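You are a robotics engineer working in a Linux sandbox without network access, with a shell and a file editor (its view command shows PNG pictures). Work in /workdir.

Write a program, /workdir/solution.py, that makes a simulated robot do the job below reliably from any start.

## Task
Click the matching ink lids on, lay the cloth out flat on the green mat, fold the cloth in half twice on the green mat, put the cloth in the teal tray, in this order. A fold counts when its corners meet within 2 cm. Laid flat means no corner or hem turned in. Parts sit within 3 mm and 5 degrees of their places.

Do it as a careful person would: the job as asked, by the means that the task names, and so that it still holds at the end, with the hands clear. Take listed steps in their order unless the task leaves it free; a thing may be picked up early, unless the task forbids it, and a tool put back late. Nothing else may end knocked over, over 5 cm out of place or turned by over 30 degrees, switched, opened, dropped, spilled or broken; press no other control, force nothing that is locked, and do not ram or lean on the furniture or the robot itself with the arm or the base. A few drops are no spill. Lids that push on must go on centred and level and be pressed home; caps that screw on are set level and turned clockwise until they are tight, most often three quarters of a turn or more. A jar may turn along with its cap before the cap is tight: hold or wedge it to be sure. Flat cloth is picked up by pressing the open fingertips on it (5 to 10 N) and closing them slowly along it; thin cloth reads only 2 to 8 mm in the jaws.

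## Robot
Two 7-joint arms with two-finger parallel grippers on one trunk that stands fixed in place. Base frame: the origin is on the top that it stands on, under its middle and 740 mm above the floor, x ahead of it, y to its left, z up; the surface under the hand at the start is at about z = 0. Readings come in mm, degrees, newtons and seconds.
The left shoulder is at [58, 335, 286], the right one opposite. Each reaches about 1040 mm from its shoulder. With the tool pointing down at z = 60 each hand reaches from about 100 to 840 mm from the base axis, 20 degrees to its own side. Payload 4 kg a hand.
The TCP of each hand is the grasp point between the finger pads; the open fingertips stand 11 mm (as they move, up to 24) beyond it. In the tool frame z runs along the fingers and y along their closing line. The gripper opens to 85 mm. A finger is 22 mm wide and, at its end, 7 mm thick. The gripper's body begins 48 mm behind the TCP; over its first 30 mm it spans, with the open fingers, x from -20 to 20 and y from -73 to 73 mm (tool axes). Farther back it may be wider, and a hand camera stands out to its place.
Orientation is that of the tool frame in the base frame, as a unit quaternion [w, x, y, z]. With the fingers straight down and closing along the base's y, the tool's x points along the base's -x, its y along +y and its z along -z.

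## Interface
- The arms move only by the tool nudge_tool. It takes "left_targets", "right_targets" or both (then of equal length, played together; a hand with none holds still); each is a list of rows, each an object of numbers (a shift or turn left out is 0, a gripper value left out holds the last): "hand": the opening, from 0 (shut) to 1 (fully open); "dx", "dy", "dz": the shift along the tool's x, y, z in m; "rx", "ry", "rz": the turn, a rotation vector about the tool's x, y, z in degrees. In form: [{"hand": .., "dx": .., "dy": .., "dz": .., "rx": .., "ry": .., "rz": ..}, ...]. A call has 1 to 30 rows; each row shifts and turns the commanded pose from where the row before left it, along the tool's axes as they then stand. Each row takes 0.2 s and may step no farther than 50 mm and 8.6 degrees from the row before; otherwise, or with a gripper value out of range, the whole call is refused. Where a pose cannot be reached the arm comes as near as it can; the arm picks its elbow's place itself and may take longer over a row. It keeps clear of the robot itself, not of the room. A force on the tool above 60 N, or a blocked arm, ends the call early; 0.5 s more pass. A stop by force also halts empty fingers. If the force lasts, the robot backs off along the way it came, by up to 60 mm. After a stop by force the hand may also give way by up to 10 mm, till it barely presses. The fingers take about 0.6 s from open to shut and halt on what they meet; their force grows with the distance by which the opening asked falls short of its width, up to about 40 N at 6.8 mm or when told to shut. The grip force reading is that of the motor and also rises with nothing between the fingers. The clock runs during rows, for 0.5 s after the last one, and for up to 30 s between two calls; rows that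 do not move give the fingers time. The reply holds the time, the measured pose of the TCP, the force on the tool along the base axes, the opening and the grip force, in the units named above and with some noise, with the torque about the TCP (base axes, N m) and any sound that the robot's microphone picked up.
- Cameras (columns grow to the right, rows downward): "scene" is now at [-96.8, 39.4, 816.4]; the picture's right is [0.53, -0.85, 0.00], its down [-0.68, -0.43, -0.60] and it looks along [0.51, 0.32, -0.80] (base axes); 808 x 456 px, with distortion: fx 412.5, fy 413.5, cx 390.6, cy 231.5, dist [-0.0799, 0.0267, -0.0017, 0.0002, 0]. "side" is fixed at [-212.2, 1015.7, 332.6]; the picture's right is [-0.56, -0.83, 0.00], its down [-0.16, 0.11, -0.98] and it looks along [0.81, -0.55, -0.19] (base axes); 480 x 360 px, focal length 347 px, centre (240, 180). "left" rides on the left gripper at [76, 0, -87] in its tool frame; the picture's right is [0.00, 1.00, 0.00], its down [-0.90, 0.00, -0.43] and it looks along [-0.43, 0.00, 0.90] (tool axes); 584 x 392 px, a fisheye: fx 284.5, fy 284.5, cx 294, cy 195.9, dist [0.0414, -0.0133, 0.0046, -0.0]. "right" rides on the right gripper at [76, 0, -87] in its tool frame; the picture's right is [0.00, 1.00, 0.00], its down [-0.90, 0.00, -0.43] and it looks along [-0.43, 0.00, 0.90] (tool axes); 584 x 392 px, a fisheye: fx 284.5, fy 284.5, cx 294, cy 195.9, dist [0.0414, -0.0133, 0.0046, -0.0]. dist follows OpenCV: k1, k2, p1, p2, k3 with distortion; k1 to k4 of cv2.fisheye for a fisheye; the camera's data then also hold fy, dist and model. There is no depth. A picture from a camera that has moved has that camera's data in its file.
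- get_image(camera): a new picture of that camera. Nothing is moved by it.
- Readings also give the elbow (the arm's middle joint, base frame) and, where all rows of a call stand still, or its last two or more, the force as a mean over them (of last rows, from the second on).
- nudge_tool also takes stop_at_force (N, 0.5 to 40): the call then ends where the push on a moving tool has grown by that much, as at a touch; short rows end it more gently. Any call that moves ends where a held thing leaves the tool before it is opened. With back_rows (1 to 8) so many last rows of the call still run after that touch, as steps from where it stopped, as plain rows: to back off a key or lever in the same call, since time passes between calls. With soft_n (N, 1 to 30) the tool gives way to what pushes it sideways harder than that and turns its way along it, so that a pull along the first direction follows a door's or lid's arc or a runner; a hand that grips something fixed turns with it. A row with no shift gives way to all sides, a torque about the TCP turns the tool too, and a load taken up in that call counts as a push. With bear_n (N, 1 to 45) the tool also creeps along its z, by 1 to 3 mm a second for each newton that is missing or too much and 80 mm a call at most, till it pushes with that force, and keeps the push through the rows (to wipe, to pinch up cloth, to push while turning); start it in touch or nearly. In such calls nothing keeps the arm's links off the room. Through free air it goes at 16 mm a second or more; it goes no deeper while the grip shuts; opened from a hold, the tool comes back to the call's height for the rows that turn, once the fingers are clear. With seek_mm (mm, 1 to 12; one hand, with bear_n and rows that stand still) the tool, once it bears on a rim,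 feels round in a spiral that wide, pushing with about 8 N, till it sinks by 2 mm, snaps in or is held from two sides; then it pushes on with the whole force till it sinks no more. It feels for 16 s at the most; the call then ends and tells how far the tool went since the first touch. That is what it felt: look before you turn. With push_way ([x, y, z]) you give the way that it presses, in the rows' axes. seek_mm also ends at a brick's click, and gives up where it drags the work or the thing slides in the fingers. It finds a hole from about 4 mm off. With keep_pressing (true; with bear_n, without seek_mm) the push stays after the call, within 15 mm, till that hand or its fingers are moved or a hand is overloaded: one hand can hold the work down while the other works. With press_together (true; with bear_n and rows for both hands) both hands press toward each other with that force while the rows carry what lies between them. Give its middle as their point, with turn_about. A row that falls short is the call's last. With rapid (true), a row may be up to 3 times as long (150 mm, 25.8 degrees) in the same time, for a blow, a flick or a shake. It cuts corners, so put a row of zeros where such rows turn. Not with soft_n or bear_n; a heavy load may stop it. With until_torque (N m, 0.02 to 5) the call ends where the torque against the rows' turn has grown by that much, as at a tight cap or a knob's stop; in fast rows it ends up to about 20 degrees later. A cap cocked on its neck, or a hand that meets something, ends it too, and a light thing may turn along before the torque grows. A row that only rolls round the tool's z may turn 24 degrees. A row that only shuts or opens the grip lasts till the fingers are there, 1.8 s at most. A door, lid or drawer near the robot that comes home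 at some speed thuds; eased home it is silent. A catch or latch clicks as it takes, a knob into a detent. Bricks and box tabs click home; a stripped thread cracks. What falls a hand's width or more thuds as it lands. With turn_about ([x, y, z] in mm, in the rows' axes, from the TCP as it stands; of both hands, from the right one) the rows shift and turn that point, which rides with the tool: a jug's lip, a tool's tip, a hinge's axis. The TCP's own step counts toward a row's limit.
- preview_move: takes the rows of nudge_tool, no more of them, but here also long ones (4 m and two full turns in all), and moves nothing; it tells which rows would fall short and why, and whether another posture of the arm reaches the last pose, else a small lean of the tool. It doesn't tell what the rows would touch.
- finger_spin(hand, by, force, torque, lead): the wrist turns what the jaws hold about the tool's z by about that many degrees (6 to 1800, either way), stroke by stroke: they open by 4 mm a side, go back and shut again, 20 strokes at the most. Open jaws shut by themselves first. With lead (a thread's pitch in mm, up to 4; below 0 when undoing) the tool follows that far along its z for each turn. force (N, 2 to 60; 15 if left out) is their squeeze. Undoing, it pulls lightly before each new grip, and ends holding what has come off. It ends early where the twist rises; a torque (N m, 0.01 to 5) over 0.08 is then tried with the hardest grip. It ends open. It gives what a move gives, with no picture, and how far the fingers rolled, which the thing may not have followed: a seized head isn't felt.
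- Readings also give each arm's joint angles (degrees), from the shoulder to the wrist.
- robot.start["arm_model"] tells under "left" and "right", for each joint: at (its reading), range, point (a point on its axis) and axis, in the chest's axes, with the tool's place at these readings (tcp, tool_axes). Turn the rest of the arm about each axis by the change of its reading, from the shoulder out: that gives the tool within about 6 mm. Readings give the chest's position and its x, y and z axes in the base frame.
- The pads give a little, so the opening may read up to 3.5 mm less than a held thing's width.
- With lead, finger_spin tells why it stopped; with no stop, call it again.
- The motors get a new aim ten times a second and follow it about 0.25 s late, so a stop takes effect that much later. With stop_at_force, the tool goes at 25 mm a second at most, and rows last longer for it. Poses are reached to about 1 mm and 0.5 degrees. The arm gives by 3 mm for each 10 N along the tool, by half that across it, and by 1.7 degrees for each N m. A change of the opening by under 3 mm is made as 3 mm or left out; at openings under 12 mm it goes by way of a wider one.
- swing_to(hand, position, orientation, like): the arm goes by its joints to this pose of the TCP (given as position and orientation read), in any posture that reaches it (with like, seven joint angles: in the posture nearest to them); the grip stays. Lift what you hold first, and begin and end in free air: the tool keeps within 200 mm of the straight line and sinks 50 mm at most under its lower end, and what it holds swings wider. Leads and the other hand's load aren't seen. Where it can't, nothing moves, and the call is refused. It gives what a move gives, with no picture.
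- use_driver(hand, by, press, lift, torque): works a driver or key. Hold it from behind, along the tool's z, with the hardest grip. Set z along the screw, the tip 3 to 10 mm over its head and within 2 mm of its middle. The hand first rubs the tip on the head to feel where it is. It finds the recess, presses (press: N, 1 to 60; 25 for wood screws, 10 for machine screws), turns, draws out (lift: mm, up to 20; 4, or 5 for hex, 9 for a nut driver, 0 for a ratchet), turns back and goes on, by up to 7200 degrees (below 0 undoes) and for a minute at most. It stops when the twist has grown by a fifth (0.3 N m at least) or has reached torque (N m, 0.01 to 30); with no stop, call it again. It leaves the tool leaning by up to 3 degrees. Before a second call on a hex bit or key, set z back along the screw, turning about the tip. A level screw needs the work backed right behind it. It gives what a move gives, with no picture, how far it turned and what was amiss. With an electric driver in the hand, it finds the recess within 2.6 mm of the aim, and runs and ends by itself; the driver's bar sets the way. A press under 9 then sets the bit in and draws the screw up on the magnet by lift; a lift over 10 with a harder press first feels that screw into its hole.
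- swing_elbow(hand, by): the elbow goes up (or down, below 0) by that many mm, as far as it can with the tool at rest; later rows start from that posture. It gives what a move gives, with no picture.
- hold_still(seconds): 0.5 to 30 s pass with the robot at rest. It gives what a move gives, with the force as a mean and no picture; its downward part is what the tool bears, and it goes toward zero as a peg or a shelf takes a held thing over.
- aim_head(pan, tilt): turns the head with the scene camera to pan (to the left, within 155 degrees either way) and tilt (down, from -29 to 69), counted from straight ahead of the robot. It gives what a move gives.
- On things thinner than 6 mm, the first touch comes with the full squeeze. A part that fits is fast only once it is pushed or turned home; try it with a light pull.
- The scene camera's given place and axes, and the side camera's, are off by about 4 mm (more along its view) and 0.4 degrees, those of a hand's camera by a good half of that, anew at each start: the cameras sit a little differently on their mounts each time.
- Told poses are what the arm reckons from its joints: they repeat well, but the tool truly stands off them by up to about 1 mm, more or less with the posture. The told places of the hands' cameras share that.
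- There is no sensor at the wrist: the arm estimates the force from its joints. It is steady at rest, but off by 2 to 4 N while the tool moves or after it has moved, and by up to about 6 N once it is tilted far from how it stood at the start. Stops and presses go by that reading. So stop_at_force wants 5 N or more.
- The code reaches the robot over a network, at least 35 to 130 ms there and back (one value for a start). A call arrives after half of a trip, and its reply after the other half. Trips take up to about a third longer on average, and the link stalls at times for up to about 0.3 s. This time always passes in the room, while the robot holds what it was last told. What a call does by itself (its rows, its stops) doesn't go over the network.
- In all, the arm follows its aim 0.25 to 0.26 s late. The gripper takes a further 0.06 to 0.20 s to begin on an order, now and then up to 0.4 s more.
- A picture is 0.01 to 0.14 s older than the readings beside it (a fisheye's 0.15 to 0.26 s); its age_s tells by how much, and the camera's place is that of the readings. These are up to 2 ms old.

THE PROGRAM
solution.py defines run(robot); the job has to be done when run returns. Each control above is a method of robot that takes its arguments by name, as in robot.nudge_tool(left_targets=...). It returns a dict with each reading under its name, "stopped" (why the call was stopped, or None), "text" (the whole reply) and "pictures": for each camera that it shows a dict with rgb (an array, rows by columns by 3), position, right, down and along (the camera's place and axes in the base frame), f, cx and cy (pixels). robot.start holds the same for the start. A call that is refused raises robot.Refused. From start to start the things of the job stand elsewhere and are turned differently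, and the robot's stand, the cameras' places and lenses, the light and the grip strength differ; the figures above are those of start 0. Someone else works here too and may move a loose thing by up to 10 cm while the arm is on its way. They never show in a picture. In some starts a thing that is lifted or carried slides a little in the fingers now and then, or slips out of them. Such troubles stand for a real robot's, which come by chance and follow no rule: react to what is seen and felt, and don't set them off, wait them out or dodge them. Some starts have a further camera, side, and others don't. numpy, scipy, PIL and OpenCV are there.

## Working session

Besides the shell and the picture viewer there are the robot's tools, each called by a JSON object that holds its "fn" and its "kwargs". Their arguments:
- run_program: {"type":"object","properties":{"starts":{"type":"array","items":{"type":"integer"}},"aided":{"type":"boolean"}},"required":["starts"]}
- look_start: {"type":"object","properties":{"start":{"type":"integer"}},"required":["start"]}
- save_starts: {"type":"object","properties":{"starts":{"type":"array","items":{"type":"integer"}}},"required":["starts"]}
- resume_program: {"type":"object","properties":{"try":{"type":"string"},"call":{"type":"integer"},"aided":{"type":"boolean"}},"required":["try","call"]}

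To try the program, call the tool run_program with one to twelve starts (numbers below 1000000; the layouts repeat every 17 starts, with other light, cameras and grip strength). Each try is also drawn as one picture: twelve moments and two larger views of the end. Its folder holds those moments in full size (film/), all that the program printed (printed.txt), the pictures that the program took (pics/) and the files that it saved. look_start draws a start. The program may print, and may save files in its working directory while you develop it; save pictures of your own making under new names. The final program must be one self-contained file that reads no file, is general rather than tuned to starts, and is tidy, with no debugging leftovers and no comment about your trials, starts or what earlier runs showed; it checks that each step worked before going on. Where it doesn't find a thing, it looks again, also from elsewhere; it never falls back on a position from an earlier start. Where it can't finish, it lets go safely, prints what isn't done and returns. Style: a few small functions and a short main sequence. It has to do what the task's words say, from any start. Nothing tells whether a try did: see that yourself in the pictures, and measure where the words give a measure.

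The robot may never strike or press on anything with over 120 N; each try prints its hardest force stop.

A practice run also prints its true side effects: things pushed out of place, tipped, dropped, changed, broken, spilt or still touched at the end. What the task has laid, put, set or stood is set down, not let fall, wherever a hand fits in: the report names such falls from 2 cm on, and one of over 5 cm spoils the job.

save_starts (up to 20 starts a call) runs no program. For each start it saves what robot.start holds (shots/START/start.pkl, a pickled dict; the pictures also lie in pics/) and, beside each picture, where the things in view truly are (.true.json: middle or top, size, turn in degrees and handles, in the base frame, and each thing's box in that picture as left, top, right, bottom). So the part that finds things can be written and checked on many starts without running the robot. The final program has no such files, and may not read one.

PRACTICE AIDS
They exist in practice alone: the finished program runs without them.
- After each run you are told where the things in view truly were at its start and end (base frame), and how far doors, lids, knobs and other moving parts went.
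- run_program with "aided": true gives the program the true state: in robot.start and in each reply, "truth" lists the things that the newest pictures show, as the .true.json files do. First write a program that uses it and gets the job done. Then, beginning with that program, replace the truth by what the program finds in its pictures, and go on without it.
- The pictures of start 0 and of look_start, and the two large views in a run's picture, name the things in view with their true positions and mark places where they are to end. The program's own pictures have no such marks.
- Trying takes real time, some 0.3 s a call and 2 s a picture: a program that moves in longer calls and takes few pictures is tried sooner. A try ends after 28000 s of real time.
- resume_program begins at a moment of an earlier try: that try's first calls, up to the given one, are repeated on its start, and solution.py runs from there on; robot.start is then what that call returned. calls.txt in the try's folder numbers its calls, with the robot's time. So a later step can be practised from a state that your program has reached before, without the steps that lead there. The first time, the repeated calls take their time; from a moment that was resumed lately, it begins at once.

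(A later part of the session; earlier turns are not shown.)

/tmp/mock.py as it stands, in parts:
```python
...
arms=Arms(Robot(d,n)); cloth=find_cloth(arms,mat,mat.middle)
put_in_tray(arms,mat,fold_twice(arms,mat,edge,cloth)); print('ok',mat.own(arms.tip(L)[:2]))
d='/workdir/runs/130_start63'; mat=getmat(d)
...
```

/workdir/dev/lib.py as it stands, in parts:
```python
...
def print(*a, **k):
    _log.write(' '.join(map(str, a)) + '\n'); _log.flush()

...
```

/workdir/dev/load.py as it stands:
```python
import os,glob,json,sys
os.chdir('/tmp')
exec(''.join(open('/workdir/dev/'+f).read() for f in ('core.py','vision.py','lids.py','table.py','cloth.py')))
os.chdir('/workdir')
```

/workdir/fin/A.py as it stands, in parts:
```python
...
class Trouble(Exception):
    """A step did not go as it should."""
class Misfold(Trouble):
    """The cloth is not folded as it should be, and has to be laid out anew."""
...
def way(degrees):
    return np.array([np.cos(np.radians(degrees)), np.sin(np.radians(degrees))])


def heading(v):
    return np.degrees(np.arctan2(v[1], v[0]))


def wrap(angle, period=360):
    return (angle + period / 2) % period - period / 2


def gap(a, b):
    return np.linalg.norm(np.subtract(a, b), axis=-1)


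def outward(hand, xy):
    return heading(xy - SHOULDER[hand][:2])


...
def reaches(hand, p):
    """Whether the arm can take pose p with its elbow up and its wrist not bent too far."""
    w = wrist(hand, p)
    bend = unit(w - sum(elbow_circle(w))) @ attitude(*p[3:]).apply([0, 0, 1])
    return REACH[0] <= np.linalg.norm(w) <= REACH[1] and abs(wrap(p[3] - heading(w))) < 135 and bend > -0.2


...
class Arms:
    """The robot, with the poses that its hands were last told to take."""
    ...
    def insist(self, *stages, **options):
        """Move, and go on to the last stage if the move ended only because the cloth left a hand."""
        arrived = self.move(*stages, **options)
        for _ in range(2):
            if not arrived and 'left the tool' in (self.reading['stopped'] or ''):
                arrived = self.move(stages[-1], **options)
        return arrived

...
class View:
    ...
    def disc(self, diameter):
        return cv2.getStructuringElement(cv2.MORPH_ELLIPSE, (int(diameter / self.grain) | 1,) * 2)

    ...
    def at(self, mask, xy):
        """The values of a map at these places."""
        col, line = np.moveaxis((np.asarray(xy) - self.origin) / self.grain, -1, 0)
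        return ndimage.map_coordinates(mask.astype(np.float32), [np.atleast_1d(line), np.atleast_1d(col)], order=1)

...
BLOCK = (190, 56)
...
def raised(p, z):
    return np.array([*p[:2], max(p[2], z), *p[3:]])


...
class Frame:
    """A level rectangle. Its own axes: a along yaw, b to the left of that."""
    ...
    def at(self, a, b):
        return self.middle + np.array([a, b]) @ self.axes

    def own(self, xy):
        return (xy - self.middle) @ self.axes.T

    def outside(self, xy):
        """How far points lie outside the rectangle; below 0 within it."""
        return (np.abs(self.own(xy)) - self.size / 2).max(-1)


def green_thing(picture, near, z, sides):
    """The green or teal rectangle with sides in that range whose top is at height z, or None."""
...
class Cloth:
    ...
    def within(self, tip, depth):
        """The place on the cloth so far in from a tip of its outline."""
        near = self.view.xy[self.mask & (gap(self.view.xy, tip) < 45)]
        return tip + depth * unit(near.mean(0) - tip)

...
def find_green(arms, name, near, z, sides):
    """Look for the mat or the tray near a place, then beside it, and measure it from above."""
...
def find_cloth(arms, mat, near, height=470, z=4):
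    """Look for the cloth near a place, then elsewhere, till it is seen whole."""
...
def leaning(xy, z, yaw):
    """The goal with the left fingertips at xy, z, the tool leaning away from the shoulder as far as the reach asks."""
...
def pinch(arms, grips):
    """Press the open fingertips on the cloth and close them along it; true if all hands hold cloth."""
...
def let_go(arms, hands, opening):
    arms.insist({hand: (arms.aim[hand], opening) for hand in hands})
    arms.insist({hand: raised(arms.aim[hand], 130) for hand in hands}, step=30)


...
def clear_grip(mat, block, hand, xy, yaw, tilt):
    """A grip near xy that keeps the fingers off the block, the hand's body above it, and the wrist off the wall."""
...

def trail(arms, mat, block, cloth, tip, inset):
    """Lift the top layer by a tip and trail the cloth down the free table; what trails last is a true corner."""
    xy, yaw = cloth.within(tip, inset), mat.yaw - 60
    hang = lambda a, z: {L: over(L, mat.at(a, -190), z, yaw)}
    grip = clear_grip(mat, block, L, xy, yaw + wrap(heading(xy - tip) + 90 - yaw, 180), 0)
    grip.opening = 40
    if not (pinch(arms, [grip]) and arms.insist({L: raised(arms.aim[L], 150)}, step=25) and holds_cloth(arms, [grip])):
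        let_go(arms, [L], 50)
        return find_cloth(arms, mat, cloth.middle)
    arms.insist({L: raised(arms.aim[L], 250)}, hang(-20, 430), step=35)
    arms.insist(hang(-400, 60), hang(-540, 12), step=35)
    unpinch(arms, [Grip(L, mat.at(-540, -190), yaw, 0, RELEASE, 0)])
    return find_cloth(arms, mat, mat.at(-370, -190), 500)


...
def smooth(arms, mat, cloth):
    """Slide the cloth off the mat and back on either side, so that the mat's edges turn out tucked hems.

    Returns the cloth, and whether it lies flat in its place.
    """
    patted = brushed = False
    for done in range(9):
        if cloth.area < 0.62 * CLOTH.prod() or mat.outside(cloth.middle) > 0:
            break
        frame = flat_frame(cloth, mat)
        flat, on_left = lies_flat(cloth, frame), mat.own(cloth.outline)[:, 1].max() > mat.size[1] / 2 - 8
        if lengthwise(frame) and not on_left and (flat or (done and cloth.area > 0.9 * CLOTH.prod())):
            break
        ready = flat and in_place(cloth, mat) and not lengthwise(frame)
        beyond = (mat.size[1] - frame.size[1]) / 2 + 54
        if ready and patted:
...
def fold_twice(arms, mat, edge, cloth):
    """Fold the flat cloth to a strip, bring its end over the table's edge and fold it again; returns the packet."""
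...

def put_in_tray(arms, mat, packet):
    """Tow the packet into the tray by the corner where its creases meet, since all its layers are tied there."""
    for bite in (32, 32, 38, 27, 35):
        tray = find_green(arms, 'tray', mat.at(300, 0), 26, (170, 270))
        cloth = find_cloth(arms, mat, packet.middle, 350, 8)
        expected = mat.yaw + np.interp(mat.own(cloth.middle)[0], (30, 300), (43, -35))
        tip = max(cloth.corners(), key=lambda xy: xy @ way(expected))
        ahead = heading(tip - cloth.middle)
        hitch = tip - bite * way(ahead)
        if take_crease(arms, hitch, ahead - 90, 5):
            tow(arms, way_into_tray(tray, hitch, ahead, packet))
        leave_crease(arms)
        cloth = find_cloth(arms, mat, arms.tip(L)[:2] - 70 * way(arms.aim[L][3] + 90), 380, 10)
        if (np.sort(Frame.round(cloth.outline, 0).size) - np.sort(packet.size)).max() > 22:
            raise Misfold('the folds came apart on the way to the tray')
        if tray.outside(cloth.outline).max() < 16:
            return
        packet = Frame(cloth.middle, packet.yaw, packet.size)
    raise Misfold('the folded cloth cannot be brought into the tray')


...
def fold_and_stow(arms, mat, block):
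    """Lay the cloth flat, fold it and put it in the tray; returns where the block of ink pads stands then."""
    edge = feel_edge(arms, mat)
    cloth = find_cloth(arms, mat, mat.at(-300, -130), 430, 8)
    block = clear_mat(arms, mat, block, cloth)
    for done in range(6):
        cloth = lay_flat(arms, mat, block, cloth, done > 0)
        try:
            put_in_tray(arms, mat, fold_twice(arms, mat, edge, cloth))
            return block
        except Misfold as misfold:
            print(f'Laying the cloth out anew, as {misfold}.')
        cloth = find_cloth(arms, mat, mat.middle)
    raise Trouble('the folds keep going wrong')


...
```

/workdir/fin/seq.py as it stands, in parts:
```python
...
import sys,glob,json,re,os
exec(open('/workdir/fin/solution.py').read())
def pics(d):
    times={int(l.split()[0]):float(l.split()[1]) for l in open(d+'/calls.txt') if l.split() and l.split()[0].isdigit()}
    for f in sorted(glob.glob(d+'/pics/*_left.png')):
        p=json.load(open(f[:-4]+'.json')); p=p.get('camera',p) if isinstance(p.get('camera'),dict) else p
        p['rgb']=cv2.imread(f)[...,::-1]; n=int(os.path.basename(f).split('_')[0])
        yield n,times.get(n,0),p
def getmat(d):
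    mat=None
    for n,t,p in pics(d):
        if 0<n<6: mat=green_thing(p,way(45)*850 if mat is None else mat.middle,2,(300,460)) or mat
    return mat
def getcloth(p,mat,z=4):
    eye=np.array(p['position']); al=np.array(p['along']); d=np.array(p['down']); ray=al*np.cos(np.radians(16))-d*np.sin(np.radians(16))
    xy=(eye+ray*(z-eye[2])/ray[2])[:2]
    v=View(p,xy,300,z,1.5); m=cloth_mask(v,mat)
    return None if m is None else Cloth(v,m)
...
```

View /tmp/b.png

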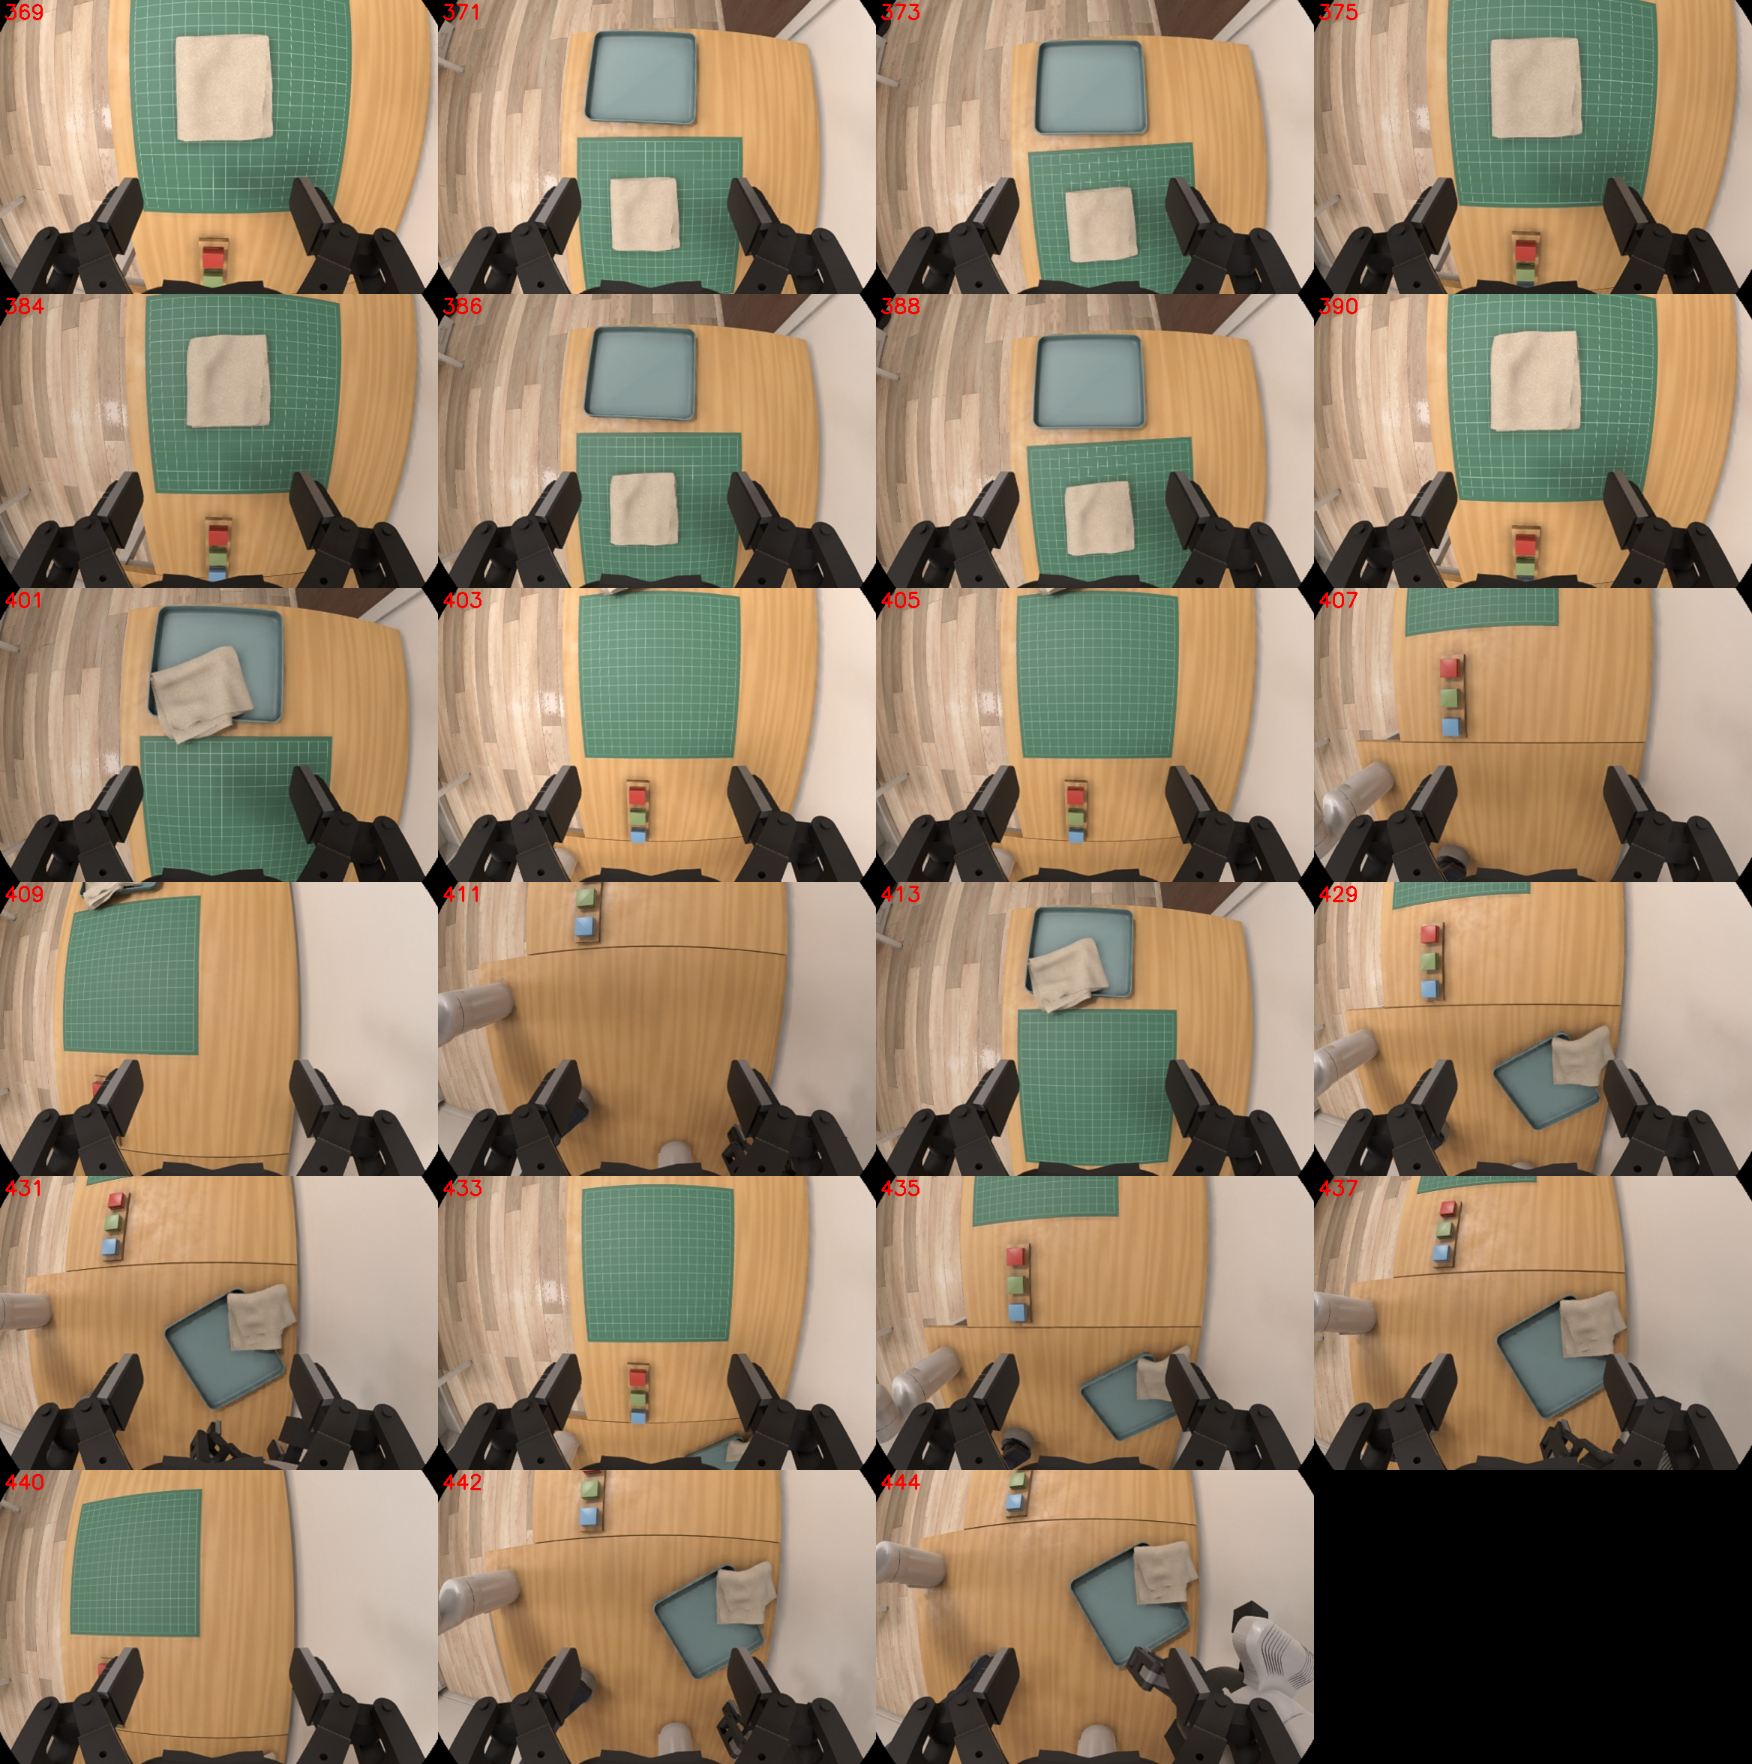

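```bash
cd /workdir; cp fin/solution.py fin/A_132.py
python3 - <<'E'
p='fin/solution.py'
s=open(p).read()
def rep(a,b):
    global s
    assert s.count(a)==1,a
    s=s.replace(a,b)
rep("PATIENCE = 950                               #","PATIENCE = 3600                              #")
rep("def trail(arms, mat, block, cloth, tip, inset):","def trail(arms, mat, block, cloth, tip, inset, rise=0):")
rep("    grip.opening = 40\n","    grip.opening, grip.floor = 40, grip.floor + rise\n")
rep('''def put_in_tray(arms, mat, packet):''','''def take_off_tray(arms, mat, block, tray, cloth):
    """Trail the cloth back to the free table, pinching it only where the fingers cannot catch the tray's rim."""
    for _ in range(4):
        if tray.outside(cloth.outline).min() > 0:
            return
        from_rim = lambda tip: tray.outside(cloth.within(tip, 25))
        tip = max((tray.middle, mat.middle), key=lambda tip: abs(from_rim(tip)))
        if abs(from_rim(tip)) < 50:
            break
        cloth = trail(arms, mat, block, cloth, tip, 25, 4 * (from_rim(tip) < 0))
    raise Trouble('the cloth lies on the rim of the tray')


def put_in_tray(arms, mat, block, packet):''')
rep("""            raise Misfold('the folds came apart on the way to the tray')
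""","""            break
""")
rep("""    raise Misfold('the folded cloth cannot be brought into the tray')
""","""    take_off_tray(arms, mat, block, tray, cloth)
    raise Misfold('it did not reach the tray folded')
""")
rep("put_in_tray(arms, mat, fold_twice(","put_in_tray(arms, mat, block, fold_twice(")
rep("""    for done in range(6):
        cloth = lay_flat""","""    for done in range(9):
        cloth = lay_flat""")
open(p,'w').write(s)
E
python3 -m py_compile fin/solution.py
cat > solution.py <<'E'
exec(open('/workdir/fin/solution.py').read())
_nudge = Arms.nudge
def nudge(self, rows, **options):
    if self.reading['time_s'] > 150:
        raise Trouble('test time over')
    _nudge(self, rows, **options)
Arms.nudge = nudge

def run(robot):
    arms = Arms(robot)
    try:
        mat = find_green(arms, 'mat', way(45) * 850, 2, (300, 460))
        tray = find_green(arms, 'tray', mat.at(300, 0), 26, (170, 270))
        block = Frame(mat.at(-330, 60), mat.yaw, BLOCK)
        cloth = find_cloth(arms, mat, mat.at(-300, -130), 430, 8)
        for k in range(2):
            grip = clear_grip(mat, block, L, cloth.middle + 15 * k, outward(L, cloth.middle), 0)
            if pinch(arms, [grip]):
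                break
        arms.insist({L: raised(arms.aim[L], 300)}, step=30)
        goal = tray.at(-15, 0)
        arms.insist(leaning(mat.at(120, 40), 260, 45), leaning(tray.at(-70, 0), 150, 45), leaning(goal, 25, 45), step=30)
        arms.insist({L: (arms.aim[L], 50)})
        let_go(arms, [L], 50)
        cloth = find_cloth(arms, mat, tray.at(-60, 0), 380, 10)
        print('on tray', arms.reading['time_s'], tray.middle, tray.size, tray.outside(cloth.outline).min(), tray.outside(cloth.outline).max(),
              [tray.outside(cloth.within(t, 25)) for t in (tray.middle, mat.middle)])
        take_off_tray(arms, mat, block, tray, cloth)
        print('off tray', arms.reading['time_s'])
    except Trouble as trouble:
        print('trouble', trouble)
E
python3 - <<'E'
exec(open("/workdir/fin/seq.py").read().split("if __name__")[0])
d='runs/132_start89'; P={n:p for n,t,p in pics(d)}; mat=getmat(d)
tray=green_thing(P[388],mat.at(300,0),26,(170,270)); c=getcloth(P[401],mat,10)
print(tray.middle,tray.yaw,tray.size,[ (tray.outside(c.within(t,25)),c.within(t,25)) for t in (tray.middle,mat.middle)],tray.outside(c.outline).min())
E
```

```text
[885.94176357 749.24521372] 41.633541107177734 [206.78324188 196.98388115] [(np.float64(-80.8571828268139), array([909.97651783, 756.12493666])), (np.float64(nan), array([nan, nan]))] -83.43137648721991
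<string>:643: RuntimeWarning: Mean of empty slice.
numpy/_core/_methods.py:136: RuntimeWarning: invalid value encountered in divide
  ret = um.true_divide(
```

```bash
cd /workdir; sed -n 570,676p fin/solution.py
```

```text
# ---------------------------------------------------------------- mat, tray and cloth in pictures

class Frame:
    """A level rectangle. Its own axes: a along yaw, b to the left of that."""

    def __init__(self, middle, yaw, size):
        self.middle, self.yaw, self.size = np.asarray(middle, float), yaw, np.asarray(size, float)
        self.axes = np.array([way(yaw), way(yaw + 90)])

    @classmethod
    def round(cls, points, yaw):
        """The smallest rectangle round the points, its first axis within 45 degrees of yaw."""
        yaw += wrap(cv2.minAreaRect(np.float32(points))[2] - yaw, 90)
        own = points @ np.array([way(yaw), way(yaw + 90)]).T
        low, high = own.min(0), own.max(0)
        return cls((low + high) / 2 @ np.array([way(yaw), way(yaw + 90)]), yaw, high - low)

    def at(self, a, b):
        return self.middle + np.array([a, b]) @ self.axes

    def own(self, xy):
        return (xy - self.middle) @ self.axes.T

    def outside(self, xy):
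        """How far points lie outside the rectangle; below 0 within it."""
        return (np.abs(self.own(xy)) - self.size / 2).max(-1)


def green_thing(picture, near, z, sides):
    """The green or teal rectangle with sides in that range whose top is at height z, or None."""
    view = View(picture, near, 450, z, 2.0)
    green = view.seen & (view.redness < -0.1) & (view.blueness > 1.3 * view.redness)
    for least in (21, 3):
        for part in view.blobs(view.tidied(green, 5, least), 3e3, 2e5):
            frame = Frame.round(view.xy[part], heading(view.xy[part].mean(0)))
            if sides[0] < frame.size.min() and frame.size.max() < sides[1]:
                return frame


def cloth_mask(view, mat):
    """The largest pale patch on the table that has not the colour of the wood, the mat or the tray."""
    a, b = np.moveaxis(mat.own(view.xy), 2, 0)
    table = view.seen & (b < mat.size[1] / 2 + 20) & (b > -400) & (a < 440)
    chroma = view.chroma
    wood = np.median(chroma[table & view.coloured('wood')], 0)
    green = table & (view.redness < -0.15)
    green = np.median(chroma[green], 0) if green.sum() > 500 else wood - (0.6, -0.2)
    pale = table & (view.blueness > 0.6 * wood[1]) & (view.redness > 0.4 * green[0]) & (view.redness < wood[0] + 0.1)
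    core = view.blobs(view.tidied(pale & (view.blueness < 0.15), 1, 25), 3000, 2e5)
    if not core:
        return None
    own, beyond = np.median(chroma[core[0]], 0), mat.outside(view.xy)
    off, teal = gap(chroma, own), np.where(beyond > 10, gap(chroma, own + (-0.22, 0.12)), 1)
    mask = table & (off < np.min([0.6 * gap(chroma, wood), gap(chroma, green), teal], 0)) & (off < 0.3)
    labels, _ = ndimage.label(ndimage.binary_fill_holes(view.tidied(view.tidied(mask, 1, 5), 5, 9)))
    mask = labels == np.bincount(labels[core[0] & (labels > 0)], minlength=2).argmax()
    return mask & (beyond < -4) if (mask & (beyond > 0)).sum() * view.grain ** 2 < 600 else mask


class Cloth:
    """The outline of the cloth as seen from above."""

    def __init__(self, view, mask):
        self.view, self.mask = view, mask
        line = max(cv2.findContours(mask.astype(np.uint8), cv2.RETR_EXTERNAL, cv2.CHAIN_APPROX_NONE)[0], key=len)[:, 0]
        self.outline = view.xy[line[:, 1], line[:, 0]]
        self.middle, self.area = view.xy[mask].mean(0), mask.sum() * view.grain ** 2
        self.whole = not (ndimage.binary_dilation(mask, iterations=3) & ~ndimage.binary_erosion(view.seen)).any()

    def within(self, tip, depth):
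        """The place on the cloth so far in from a tip of its outline."""
        near = self.view.xy[self.mask & (gap(self.view.xy, tip) < 45)]
        return tip + depth * unit(near.mean(0) - tip)

    def squareness(self, tip):
        """How well the outline at a tip matches a square corner, from 0 to 1."""
        inward = heading(self.within(tip, 1) - tip)
        rays = self.view.xy - (tip - 3 * way(inward))
        near = np.linalg.norm(rays, axis=2) < 70
        wedge = (rays @ way(inward - 45) > 0) & (rays @ way(inward + 45) > 0)
        return (near & wedge & self.mask).sum() / (near & (wedge | self.mask)).sum()

    def shading(self):
        """How much darker than its surroundings each place within the outline is, as at rucks and hems; NaN elsewhere."""
        view = self.view
        inner = cv2.erode(self.mask.astype(np.uint8), view.disc(10)).astype(np.float32)
        blur = lambda values, mm: cv2.GaussianBlur(values * inner, (0, 0), mm / view.grain) + 1e-6
        mean = lambda mm: blur(view.light, mm) / blur(1, mm)
        return np.where(inner > 0, mean(8) - mean(2), np.nan)

    def corners(self):
        """The four points of the outline that span most, counterclockwise."""
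        hull = cv2.approxPolyDP(cv2.convexHull(np.float32(self.outline)), 2, True)[:, 0]
        return np.array(max(combinations(hull, 4), key=lambda four: cv2.contourArea(np.array(four))), float)

    def horns(self):
        """The two tips on either side of the deepest bay of the outline."""
        ends = np.sort(cv2.convexHull(np.float32(self.outline), returnPoints=False)[:, 0])
        stretches = [self.outline.take(range(i, j + 1), 0, mode='wrap') for i, j in zip(ends, [*ends[1:], ends[0] + len(self.outline)])]
        depth = lambda s: np.abs((s - s[0]) @ way(heading(s[-1] - s[0]) + 90)).max()
        bay = max(stretches, key=lambda s: depth(s) + min(gap(s[0], s[-1]) - 130, 0))
        return bay[[0, -1]]


# ---------------------------------------------------------------- looking round
```

```bash
cd /workdir; grep -n -A3 "def disc\|^def unit\|^def gap" fin/solution.py
python3 - <<'E'
p='fin/solution.py'
s=open(p).read()
a=s.index("        from_rim = lambda tip"); b=s.index("    raise Trouble('the cloth lies on the rim")
s=s[:a]+"""        inner = cloth.view.xy[cv2.erode(cloth.mask.astype(np.uint8), cloth.view.disc(40)) > 0]
        clear = inner[np.abs(tray.outside(inner)) > 55]
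        if not len(clear):
            break
        xy = clear[gap(clear, mat.middle).argmin()]
        cloth = trail(arms, mat, block, cloth, xy, 1, 4 * (tray.outside(xy) < 0))
"""+s[b:]
open(p,'w').write(s)
t=open('solution.py').read()
t=t.replace(""",
              [tray.outside(cloth.within(t, 25)) for t in (tray.middle, mat.middle)])""",")")
open('solution.py','w').write(t)
E
python3 -m py_compile fin/solution.py solution.py; python3 - <<'E'
exec(open("/workdir/fin/seq.py").read().split("if __name__")[0])
d='runs/132_start89'; P={n:p for n,t,p in pics(d)}; mat=getmat(d)
tray=green_thing(P[388],mat.at(300,0),26,(170,270)); c=getcloth(P[401],mat,10)
def trail(arms,mat,block,cloth,tip,inset,rise):
    xy=cloth.within(tip,inset); g=clear_grip(mat,block,L,xy,mat.yaw-60+wrap(heading(xy-tip)+90-mat.yaw+60,180),0)
    print(tray.own(xy),rise,g.yaw,g.tilt,g.floor,reaches(L,g.at(0)[0])); return cloth
try: take_off_tray(None,mat,Frame(mat.at(-330,60),45,BLOCK),tray,c)
except Trouble as t: print(t)
E
```

```text
32:def unit(v):
33-    return np.asarray(v, float) / np.linalg.norm(v)
34-
35-
--
48:def gap(a, b):
49-    return np.linalg.norm(np.subtract(a, b), axis=-1)
50-
51-
--
281:    def disc(self, diameter):
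282-        return cv2.getStructuringElement(cv2.MORPH_ELLIPSE, (int(diameter / self.grain) | 1,) * 2)
283-
284-    def tidied(self, mask, bridge, least):
[  1.04487841 -43.65763176] 4 41.579072810352685 45.0 0 True
[  1.04487841 -43.65763176] 4 41.579072810352685 45.0 0 True
[  1.04487841 -43.65763176] 4 41.579072810352685 45.0 0 True
[  1.04487841 -43.65763176] 4 41.579072810352685 45.0 0 True
the cloth lies on the rim of the tray
```

{"fn": "run_program", "kwargs": {"starts": [85,86,89,90], "aided": true}}

```text
start 85: the program ran to its end; ended at 70 s after 35 calls; force stops 0; side effects: none; picture: runs/133_start85/film.png
truly, at the start (base frame, mm): ink pad block middle [408.0, 327.0, 13.0], turned -143.0 degrees; red ink pad lid middle [236.0, 298.0, 8.0], turned -52.0 degrees; green ink pad lid middle [386.0, 438.0, 8.0], turned -139.0 degrees; blue ink pad lid middle [291.0, 369.0, 8.0], turned 104.0 degrees; cloth middle [532.0, 186.0, 18.0], its own corners [[568.0, 146.0, 3.0], [477.0, 77.0, 9.0], [415.0, 255.0, 1.0], [614.0, 254.0, 40.0]], 28% lying open; green mat top [677.0, 500.0, 2.0], turned -135.0 degrees; cloth tray top [847.0, 781.0, 4.0], turned -138.0 degrees
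truly, at the end (base frame, mm): ink pad block middle [408.0, 327.0, 13.0], turned -143.0 degrees; red ink pad lid middle [236.0, 298.0, 8.0], turned -52.0 degrees; green ink pad lid middle [386.0, 438.0, 8.0], turned -139.0 degrees; blue ink pad lid middle [291.0, 369.0, 8.0], turned 104.0 degrees; cloth middle [541.0, 65.0, 8.0], its own corners [[677.0, 122.0, 1.0], [526.0, 22.0, 1.0], [553.0, 83.0, 1.0], [617.0, 188.0, 1.0]], 42% lying open; green mat top [677.0, 500.0, 2.0], turned -135.0 degrees; cloth tray top [847.0, 781.0, 4.0], turned -138.0 degrees
on tray 36.2 [840.30093757 779.01945148] [202.21659365 222.70153834] -72.39371351624321 27.47453006194013
off tray 70.3

start 86: the program ran to its end; ended at 75 s after 35 calls; force stops 0; side effects: none; picture: runs/133_start86/film.png
truly, at the start (base frame, mm): ink pad block middle [363.0, 317.0, 13.0], turned 52.0 degrees; red ink pad lid middle [507.0, 352.0, 8.0], turned 130.0 degrees; green ink pad lid middle [449.0, 441.0, 9.0], turned -60.0 degrees; blue ink pad lid middle [233.0, 311.0, 8.0], turned -33.0 degrees; cloth middle [550.0, 144.0, 18.0], its own corners [[617.0, 91.0, 1.0], [548.0, 20.0, 1.0], [426.0, 128.0, 15.0], [573.0, 268.0, 2.0]], 36% lying open; green mat top [677.0, 500.0, 2.0], turned -135.0 degrees; cloth tray top [901.0, 737.0, 4.0], turned -135.0 degrees
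truly, at the end (base frame, mm): ink pad block middle [363.0, 317.0, 13.0], turned 52.0 degrees; red ink pad lid middle [507.0, 352.0, 8.0], turned 130.0 degrees; green ink pad lid middle [449.0, 441.0, 9.0], turned -60.0 degrees; blue ink pad lid middle [233.0, 311.0, 8.0], turned -33.0 degrees; cloth middle [501.0, 66.0, 11.0], its own corners [[668.0, 140.0, 13.0], [537.0, 126.0, 17.0], [472.0, -24.0, 13.0], [516.0, 152.0, 4.0]], 31% lying open; green mat top [677.0, 500.0, 2.0], turned -135.0 degrees; cloth tray top [901.0, 737.0, 4.0], turned -135.0 degrees
on tray 41.1 [900.17279836 735.17279836] [206.47518011 224.85995642] -83.79215357060595 9.79541853575509
off tray 75.1

start 89: the program ran to its end; ended at 74 s after 35 calls; force stops 0; side effects: none; picture: runs/133_start89/film.png
truly, at the start (base frame, mm): ink pad block middle [404.0, 295.0, 13.0], turned -137.0 degrees; red ink pad lid middle [287.0, 338.0, 8.0], turned 115.0 degrees; green ink pad lid middle [426.0, 419.0, 8.0], turned -146.0 degrees; blue ink pad lid middle [328.0, 399.0, 8.0], turned 117.0 degrees; cloth middle [553.0, 163.0, 17.0], its own corners [[583.0, 116.0, 3.0], [492.0, 55.0, 20.0], [439.0, 244.0, 17.0], [622.0, 190.0, 38.0]], 26% lying open; green mat top [677.0, 500.0, 2.0], turned -135.0 degrees; cloth tray top [878.0, 755.0, 4.0], turned -138.0 degrees
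truly, at the end (base frame, mm): ink pad block middle [404.0, 295.0, 13.0], turned -137.0 degrees; red ink pad lid middle [287.0, 338.0, 8.0], turned 115.0 degrees; green ink pad lid middle [426.0, 419.0, 8.0], turned -146.0 degrees; blue ink pad lid middle [328.0, 399.0, 8.0], turned 117.0 degrees; cloth middle [476.0, 42.0, 14.0], its own corners [[367.0, 1.0, 1.0], [584.0, 103.0, 1.0], [384.0, -31.0, 5.0], [507.0, 119.0, 31.0]], 30% lying open; green mat top [677.0, 500.0, 2.0], turned -135.0 degrees; cloth tray top [878.0, 755.0, 4.0], turned -138.0 degrees
on tray 42.1 [886.96777611 748.93100243] [206.47681066 196.46363138] -62.22289798398984 3.746494228873445
off tray 73.7

start 90: the program ran to its end; ended at 75 s after 36 calls; force stops 0; side effects: none; picture: runs/133_start90/film.png
truly, at the start (base frame, mm): ink pad block middle [419.0, 309.0, 13.0], turned -136.0 degrees; red ink pad lid middle [306.0, 335.0, 8.0], turned 18.0 degrees; green ink pad lid middle [405.0, 440.0, 8.0], turned -148.0 degrees; blue ink pad lid middle [335.0, 404.0, 8.0], turned 142.0 degrees; cloth middle [570.0, 156.0, 17.0], its own corners [[628.0, 110.0, 1.0], [542.0, 54.0, 1.0], [456.0, 177.0, 9.0], [624.0, 246.0, 3.0]], 33% lying open; green mat top [677.0, 500.0, 2.0], turned -135.0 degrees; cloth tray top [885.0, 737.0, 4.0], turned -135.0 degrees
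truly, at the end (base frame, mm): ink pad block middle [419.0, 309.0, 13.0], turned -136.0 degrees; red ink pad lid middle [306.0, 335.0, 8.0], turned 18.0 degrees; green ink pad lid middle [405.0, 440.0, 8.0], turned -148.0 degrees; blue ink pad lid middle [335.0, 404.0, 8.0], turned 142.0 degrees; cloth middle [497.0, 33.0, 11.0], its own corners [[674.0, 101.0, 12.0], [545.0, 63.0, 1.0], [351.0, -60.0, 1.0], [494.0, 90.0, 10.0]], 40% lying open; green mat top [677.0, 500.0, 2.0], turned -135.0 degrees; cloth tray top [886.0, 737.0, 4.0], turned -135.0 degrees
on tray 36.6 [884.17279836 738.17279836] [205.06096654 224.85995642] -63.889087296526164 22.169787206519572
off tray 74.9
```

```bash
cd /workdir; cp solution.py fin/traytest.py; cp fin/solution.py solution.py
```

```text
(no output)
```

```bash
cd /workdir; cmp fin/solution.py solution.py && python3 -m py_compile solution.py && echo compiled; diff fin/A_132.py solution.py
sed -i 's/put_in_tray(arms,mat,fold_twice/put_in_tray(arms,mat,Frame(mat.at(-320,80),45,BLOCK),fold_twice/' /tmp/mock.py; timeout 100 python3 /tmp/mock.py 2>&1 | grep -v "^  look\|^spread\|^ \[" | tail; grep -n "open(\|exec(\|truth\|imwrite\|pickle\|print(" solution.py; sed -n 1,14p solution.py
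python3 - <<'E'
import cv2,numpy as np
ims=[]
for n in (86,87,90,91,92,85,93,94,95):
    im=cv2.imread(f'runs/132_start{n}/film.png')[598:1000,660:1260].copy(); cv2.putText(im,str(n),(10,390),0,1.2,(0,0,255),3); ims.append(im)
cv2.imwrite('/tmp/b.png',np.vstack([np.hstack(ims[i:i+3]) for i in (0,3,6)]))
E
```

```text
compiled
770c770
< PATIENCE = 950                               # when the last go at spreading the cloth may begin, s
---
> PATIENCE = 3600                              # when the last go at spreading the cloth may begin, s
938c938
< def trail(arms, mat, block, cloth, tip, inset):
---
> def trail(arms, mat, block, cloth, tip, inset, rise=0):
943c943
<     grip.opening = 40
---
>     grip.opening, grip.floor = 40, grip.floor + rise
1369c1369,1383
< def put_in_tray(arms, mat, packet):
---
> def take_off_tray(arms, mat, block, tray, cloth):
>     """Trail the cloth back to the free table, pinching it only where the fingers cannot catch the tray's rim."""
>     for _ in range(4):
>         if tray.outside(cloth.outline).min() > 0:
>             return
>         inner = cloth.view.xy[cv2.erode(cloth.mask.astype(np.uint8), cloth.view.disc(40)) > 0]
>         clear = inner[np.abs(tray.outside(inner)) > 55]
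>         if not len(clear):
>             break
>         xy = clear[gap(clear, mat.middle).argmin()]
>         cloth = trail(arms, mat, block, cloth, xy, 1, 4 * (tray.outside(xy) < 0))
>     raise Trouble('the cloth lies on the rim of the tray')
> 
> 
> def put_in_tray(arms, mat, block, packet):
1383c1397
<             raise Misfold('the folds came apart on the way to the tray')
---
>             break
1387c1401,1402
<     raise Misfold('the folded cloth cannot be brought into the tray')
---
>     take_off_tray(arms, mat, block, tray, cloth)
>     raise Misfold('it did not reach the tray folded')
1397c1412
<     for done in range(6):
---
>     for done in range(9):
1400c1415
<             put_in_tray(arms, mat, fold_twice(arms, mat, edge, cloth))
---
>             put_in_tray(arms, mat, block, fold_twice(arms, mat, edge, cloth))
  stop
  stop
ok [179.80634424  -7.52618708]
False [[-131.38340885   95.7023835 ]
True
end IndexError('pop from empty list')
end IndexError('pop from empty list')
1418:            print(f'Laying the cloth out anew, as {misfold}.')
1446:        print(f'Not done, as {trouble}:', '; '.join(undone))
"""Put the ink lids on, lay the cloth flat on the mat, fold it twice and put it in the tray.

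Lengths are in mm, angles in degrees. A pose is (x, y, z, yaw, tilt, roll) of the TCP in the base frame.
"""
from contextlib import suppress
from itertools import combinations, product

import cv2
import numpy as np
from scipy import ndimage, optimize
from scipy.spatial.transform import Rotation


L, R = 'left', 'right'
```

View /tmp/b.png

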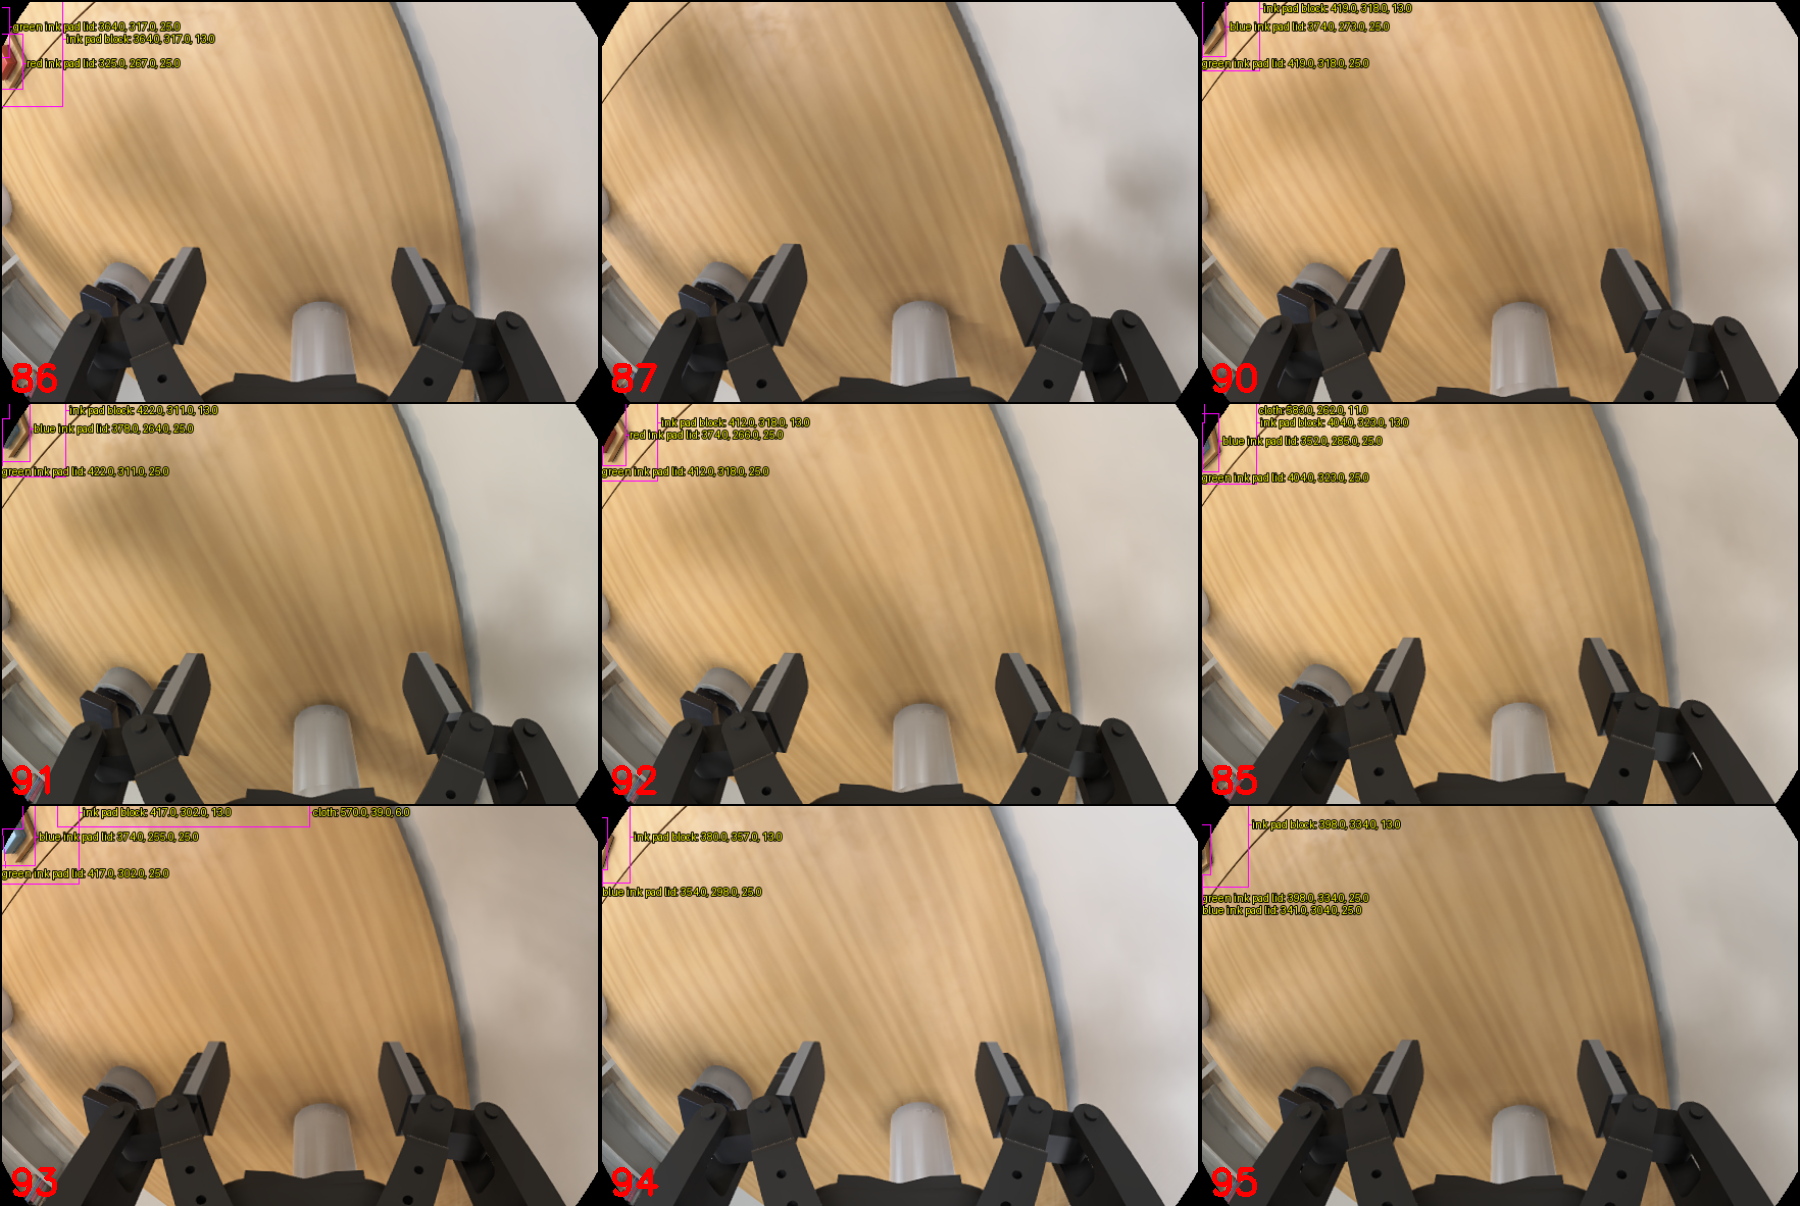

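```bash
cd /workdir; python3 - <<'E'
exec(open("/workdir/fin/seq.py").read().split("if __name__")[0])
ims=[]
for n in (86,87,90,91,92):
    P=[p for k,t,p in pics(f'runs/132_start{n}') if abs(p['position'][2]-380)<8 and k>150]
    im=np.ascontiguousarray(P[-1]['rgb']); cv2.putText(im,str(n),(5,30),0,1,(255,0,0),2); ims.append(im)
ims.append(ims[0]*0)
cv2.imwrite('/tmp/b.png',np.vstack([np.hstack(ims[i:i+3]) for i in (0,3)])[...,::-1])
E
cmp fin/solution.py solution.py && echo final in place
```

```text
final in place
```

View /tmp/b.png

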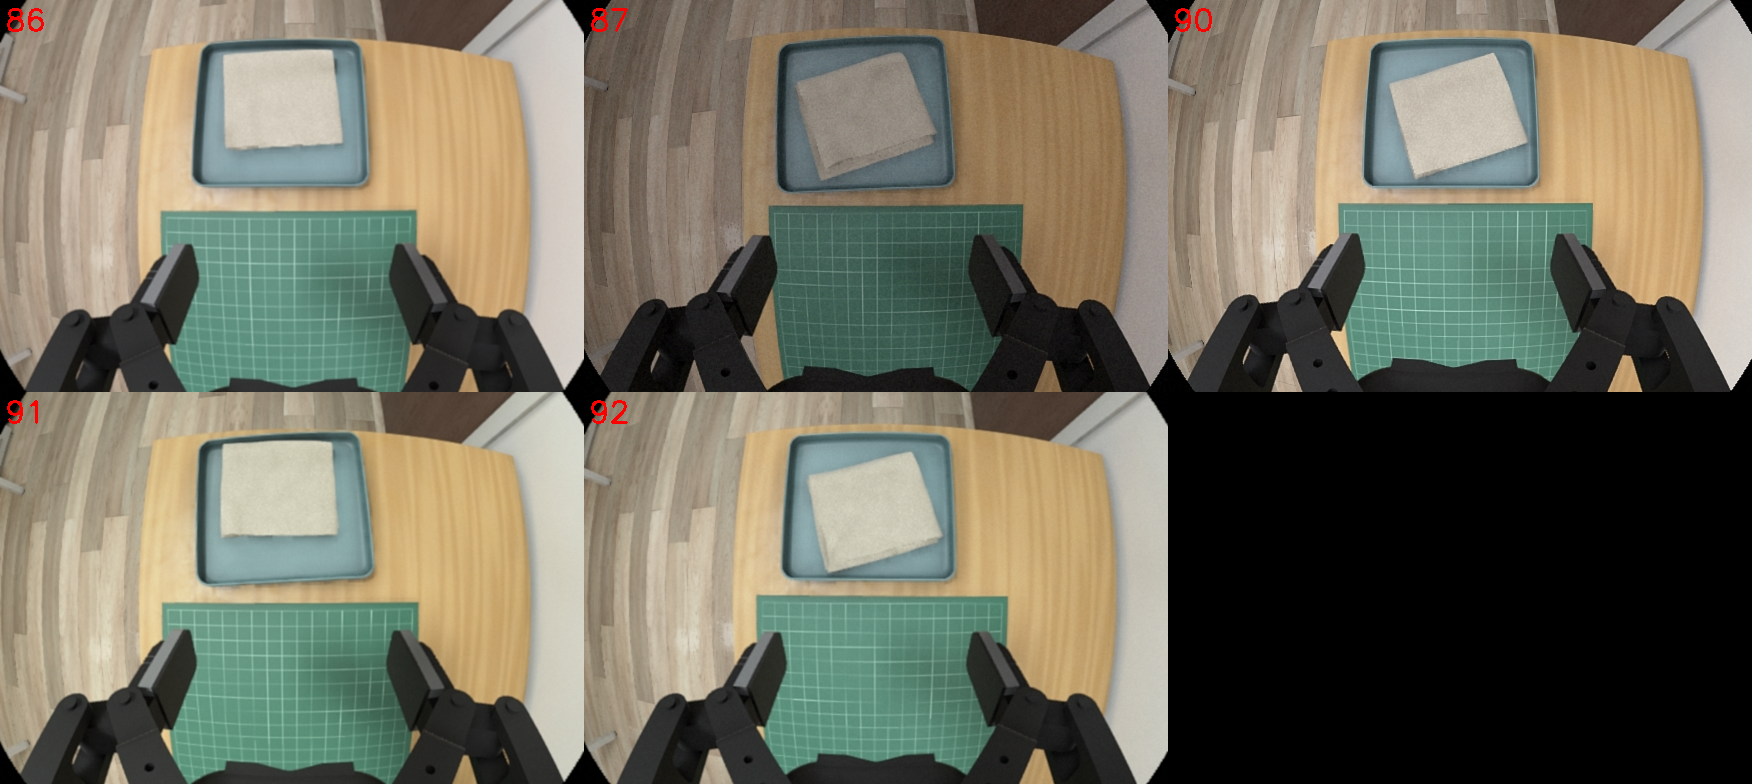

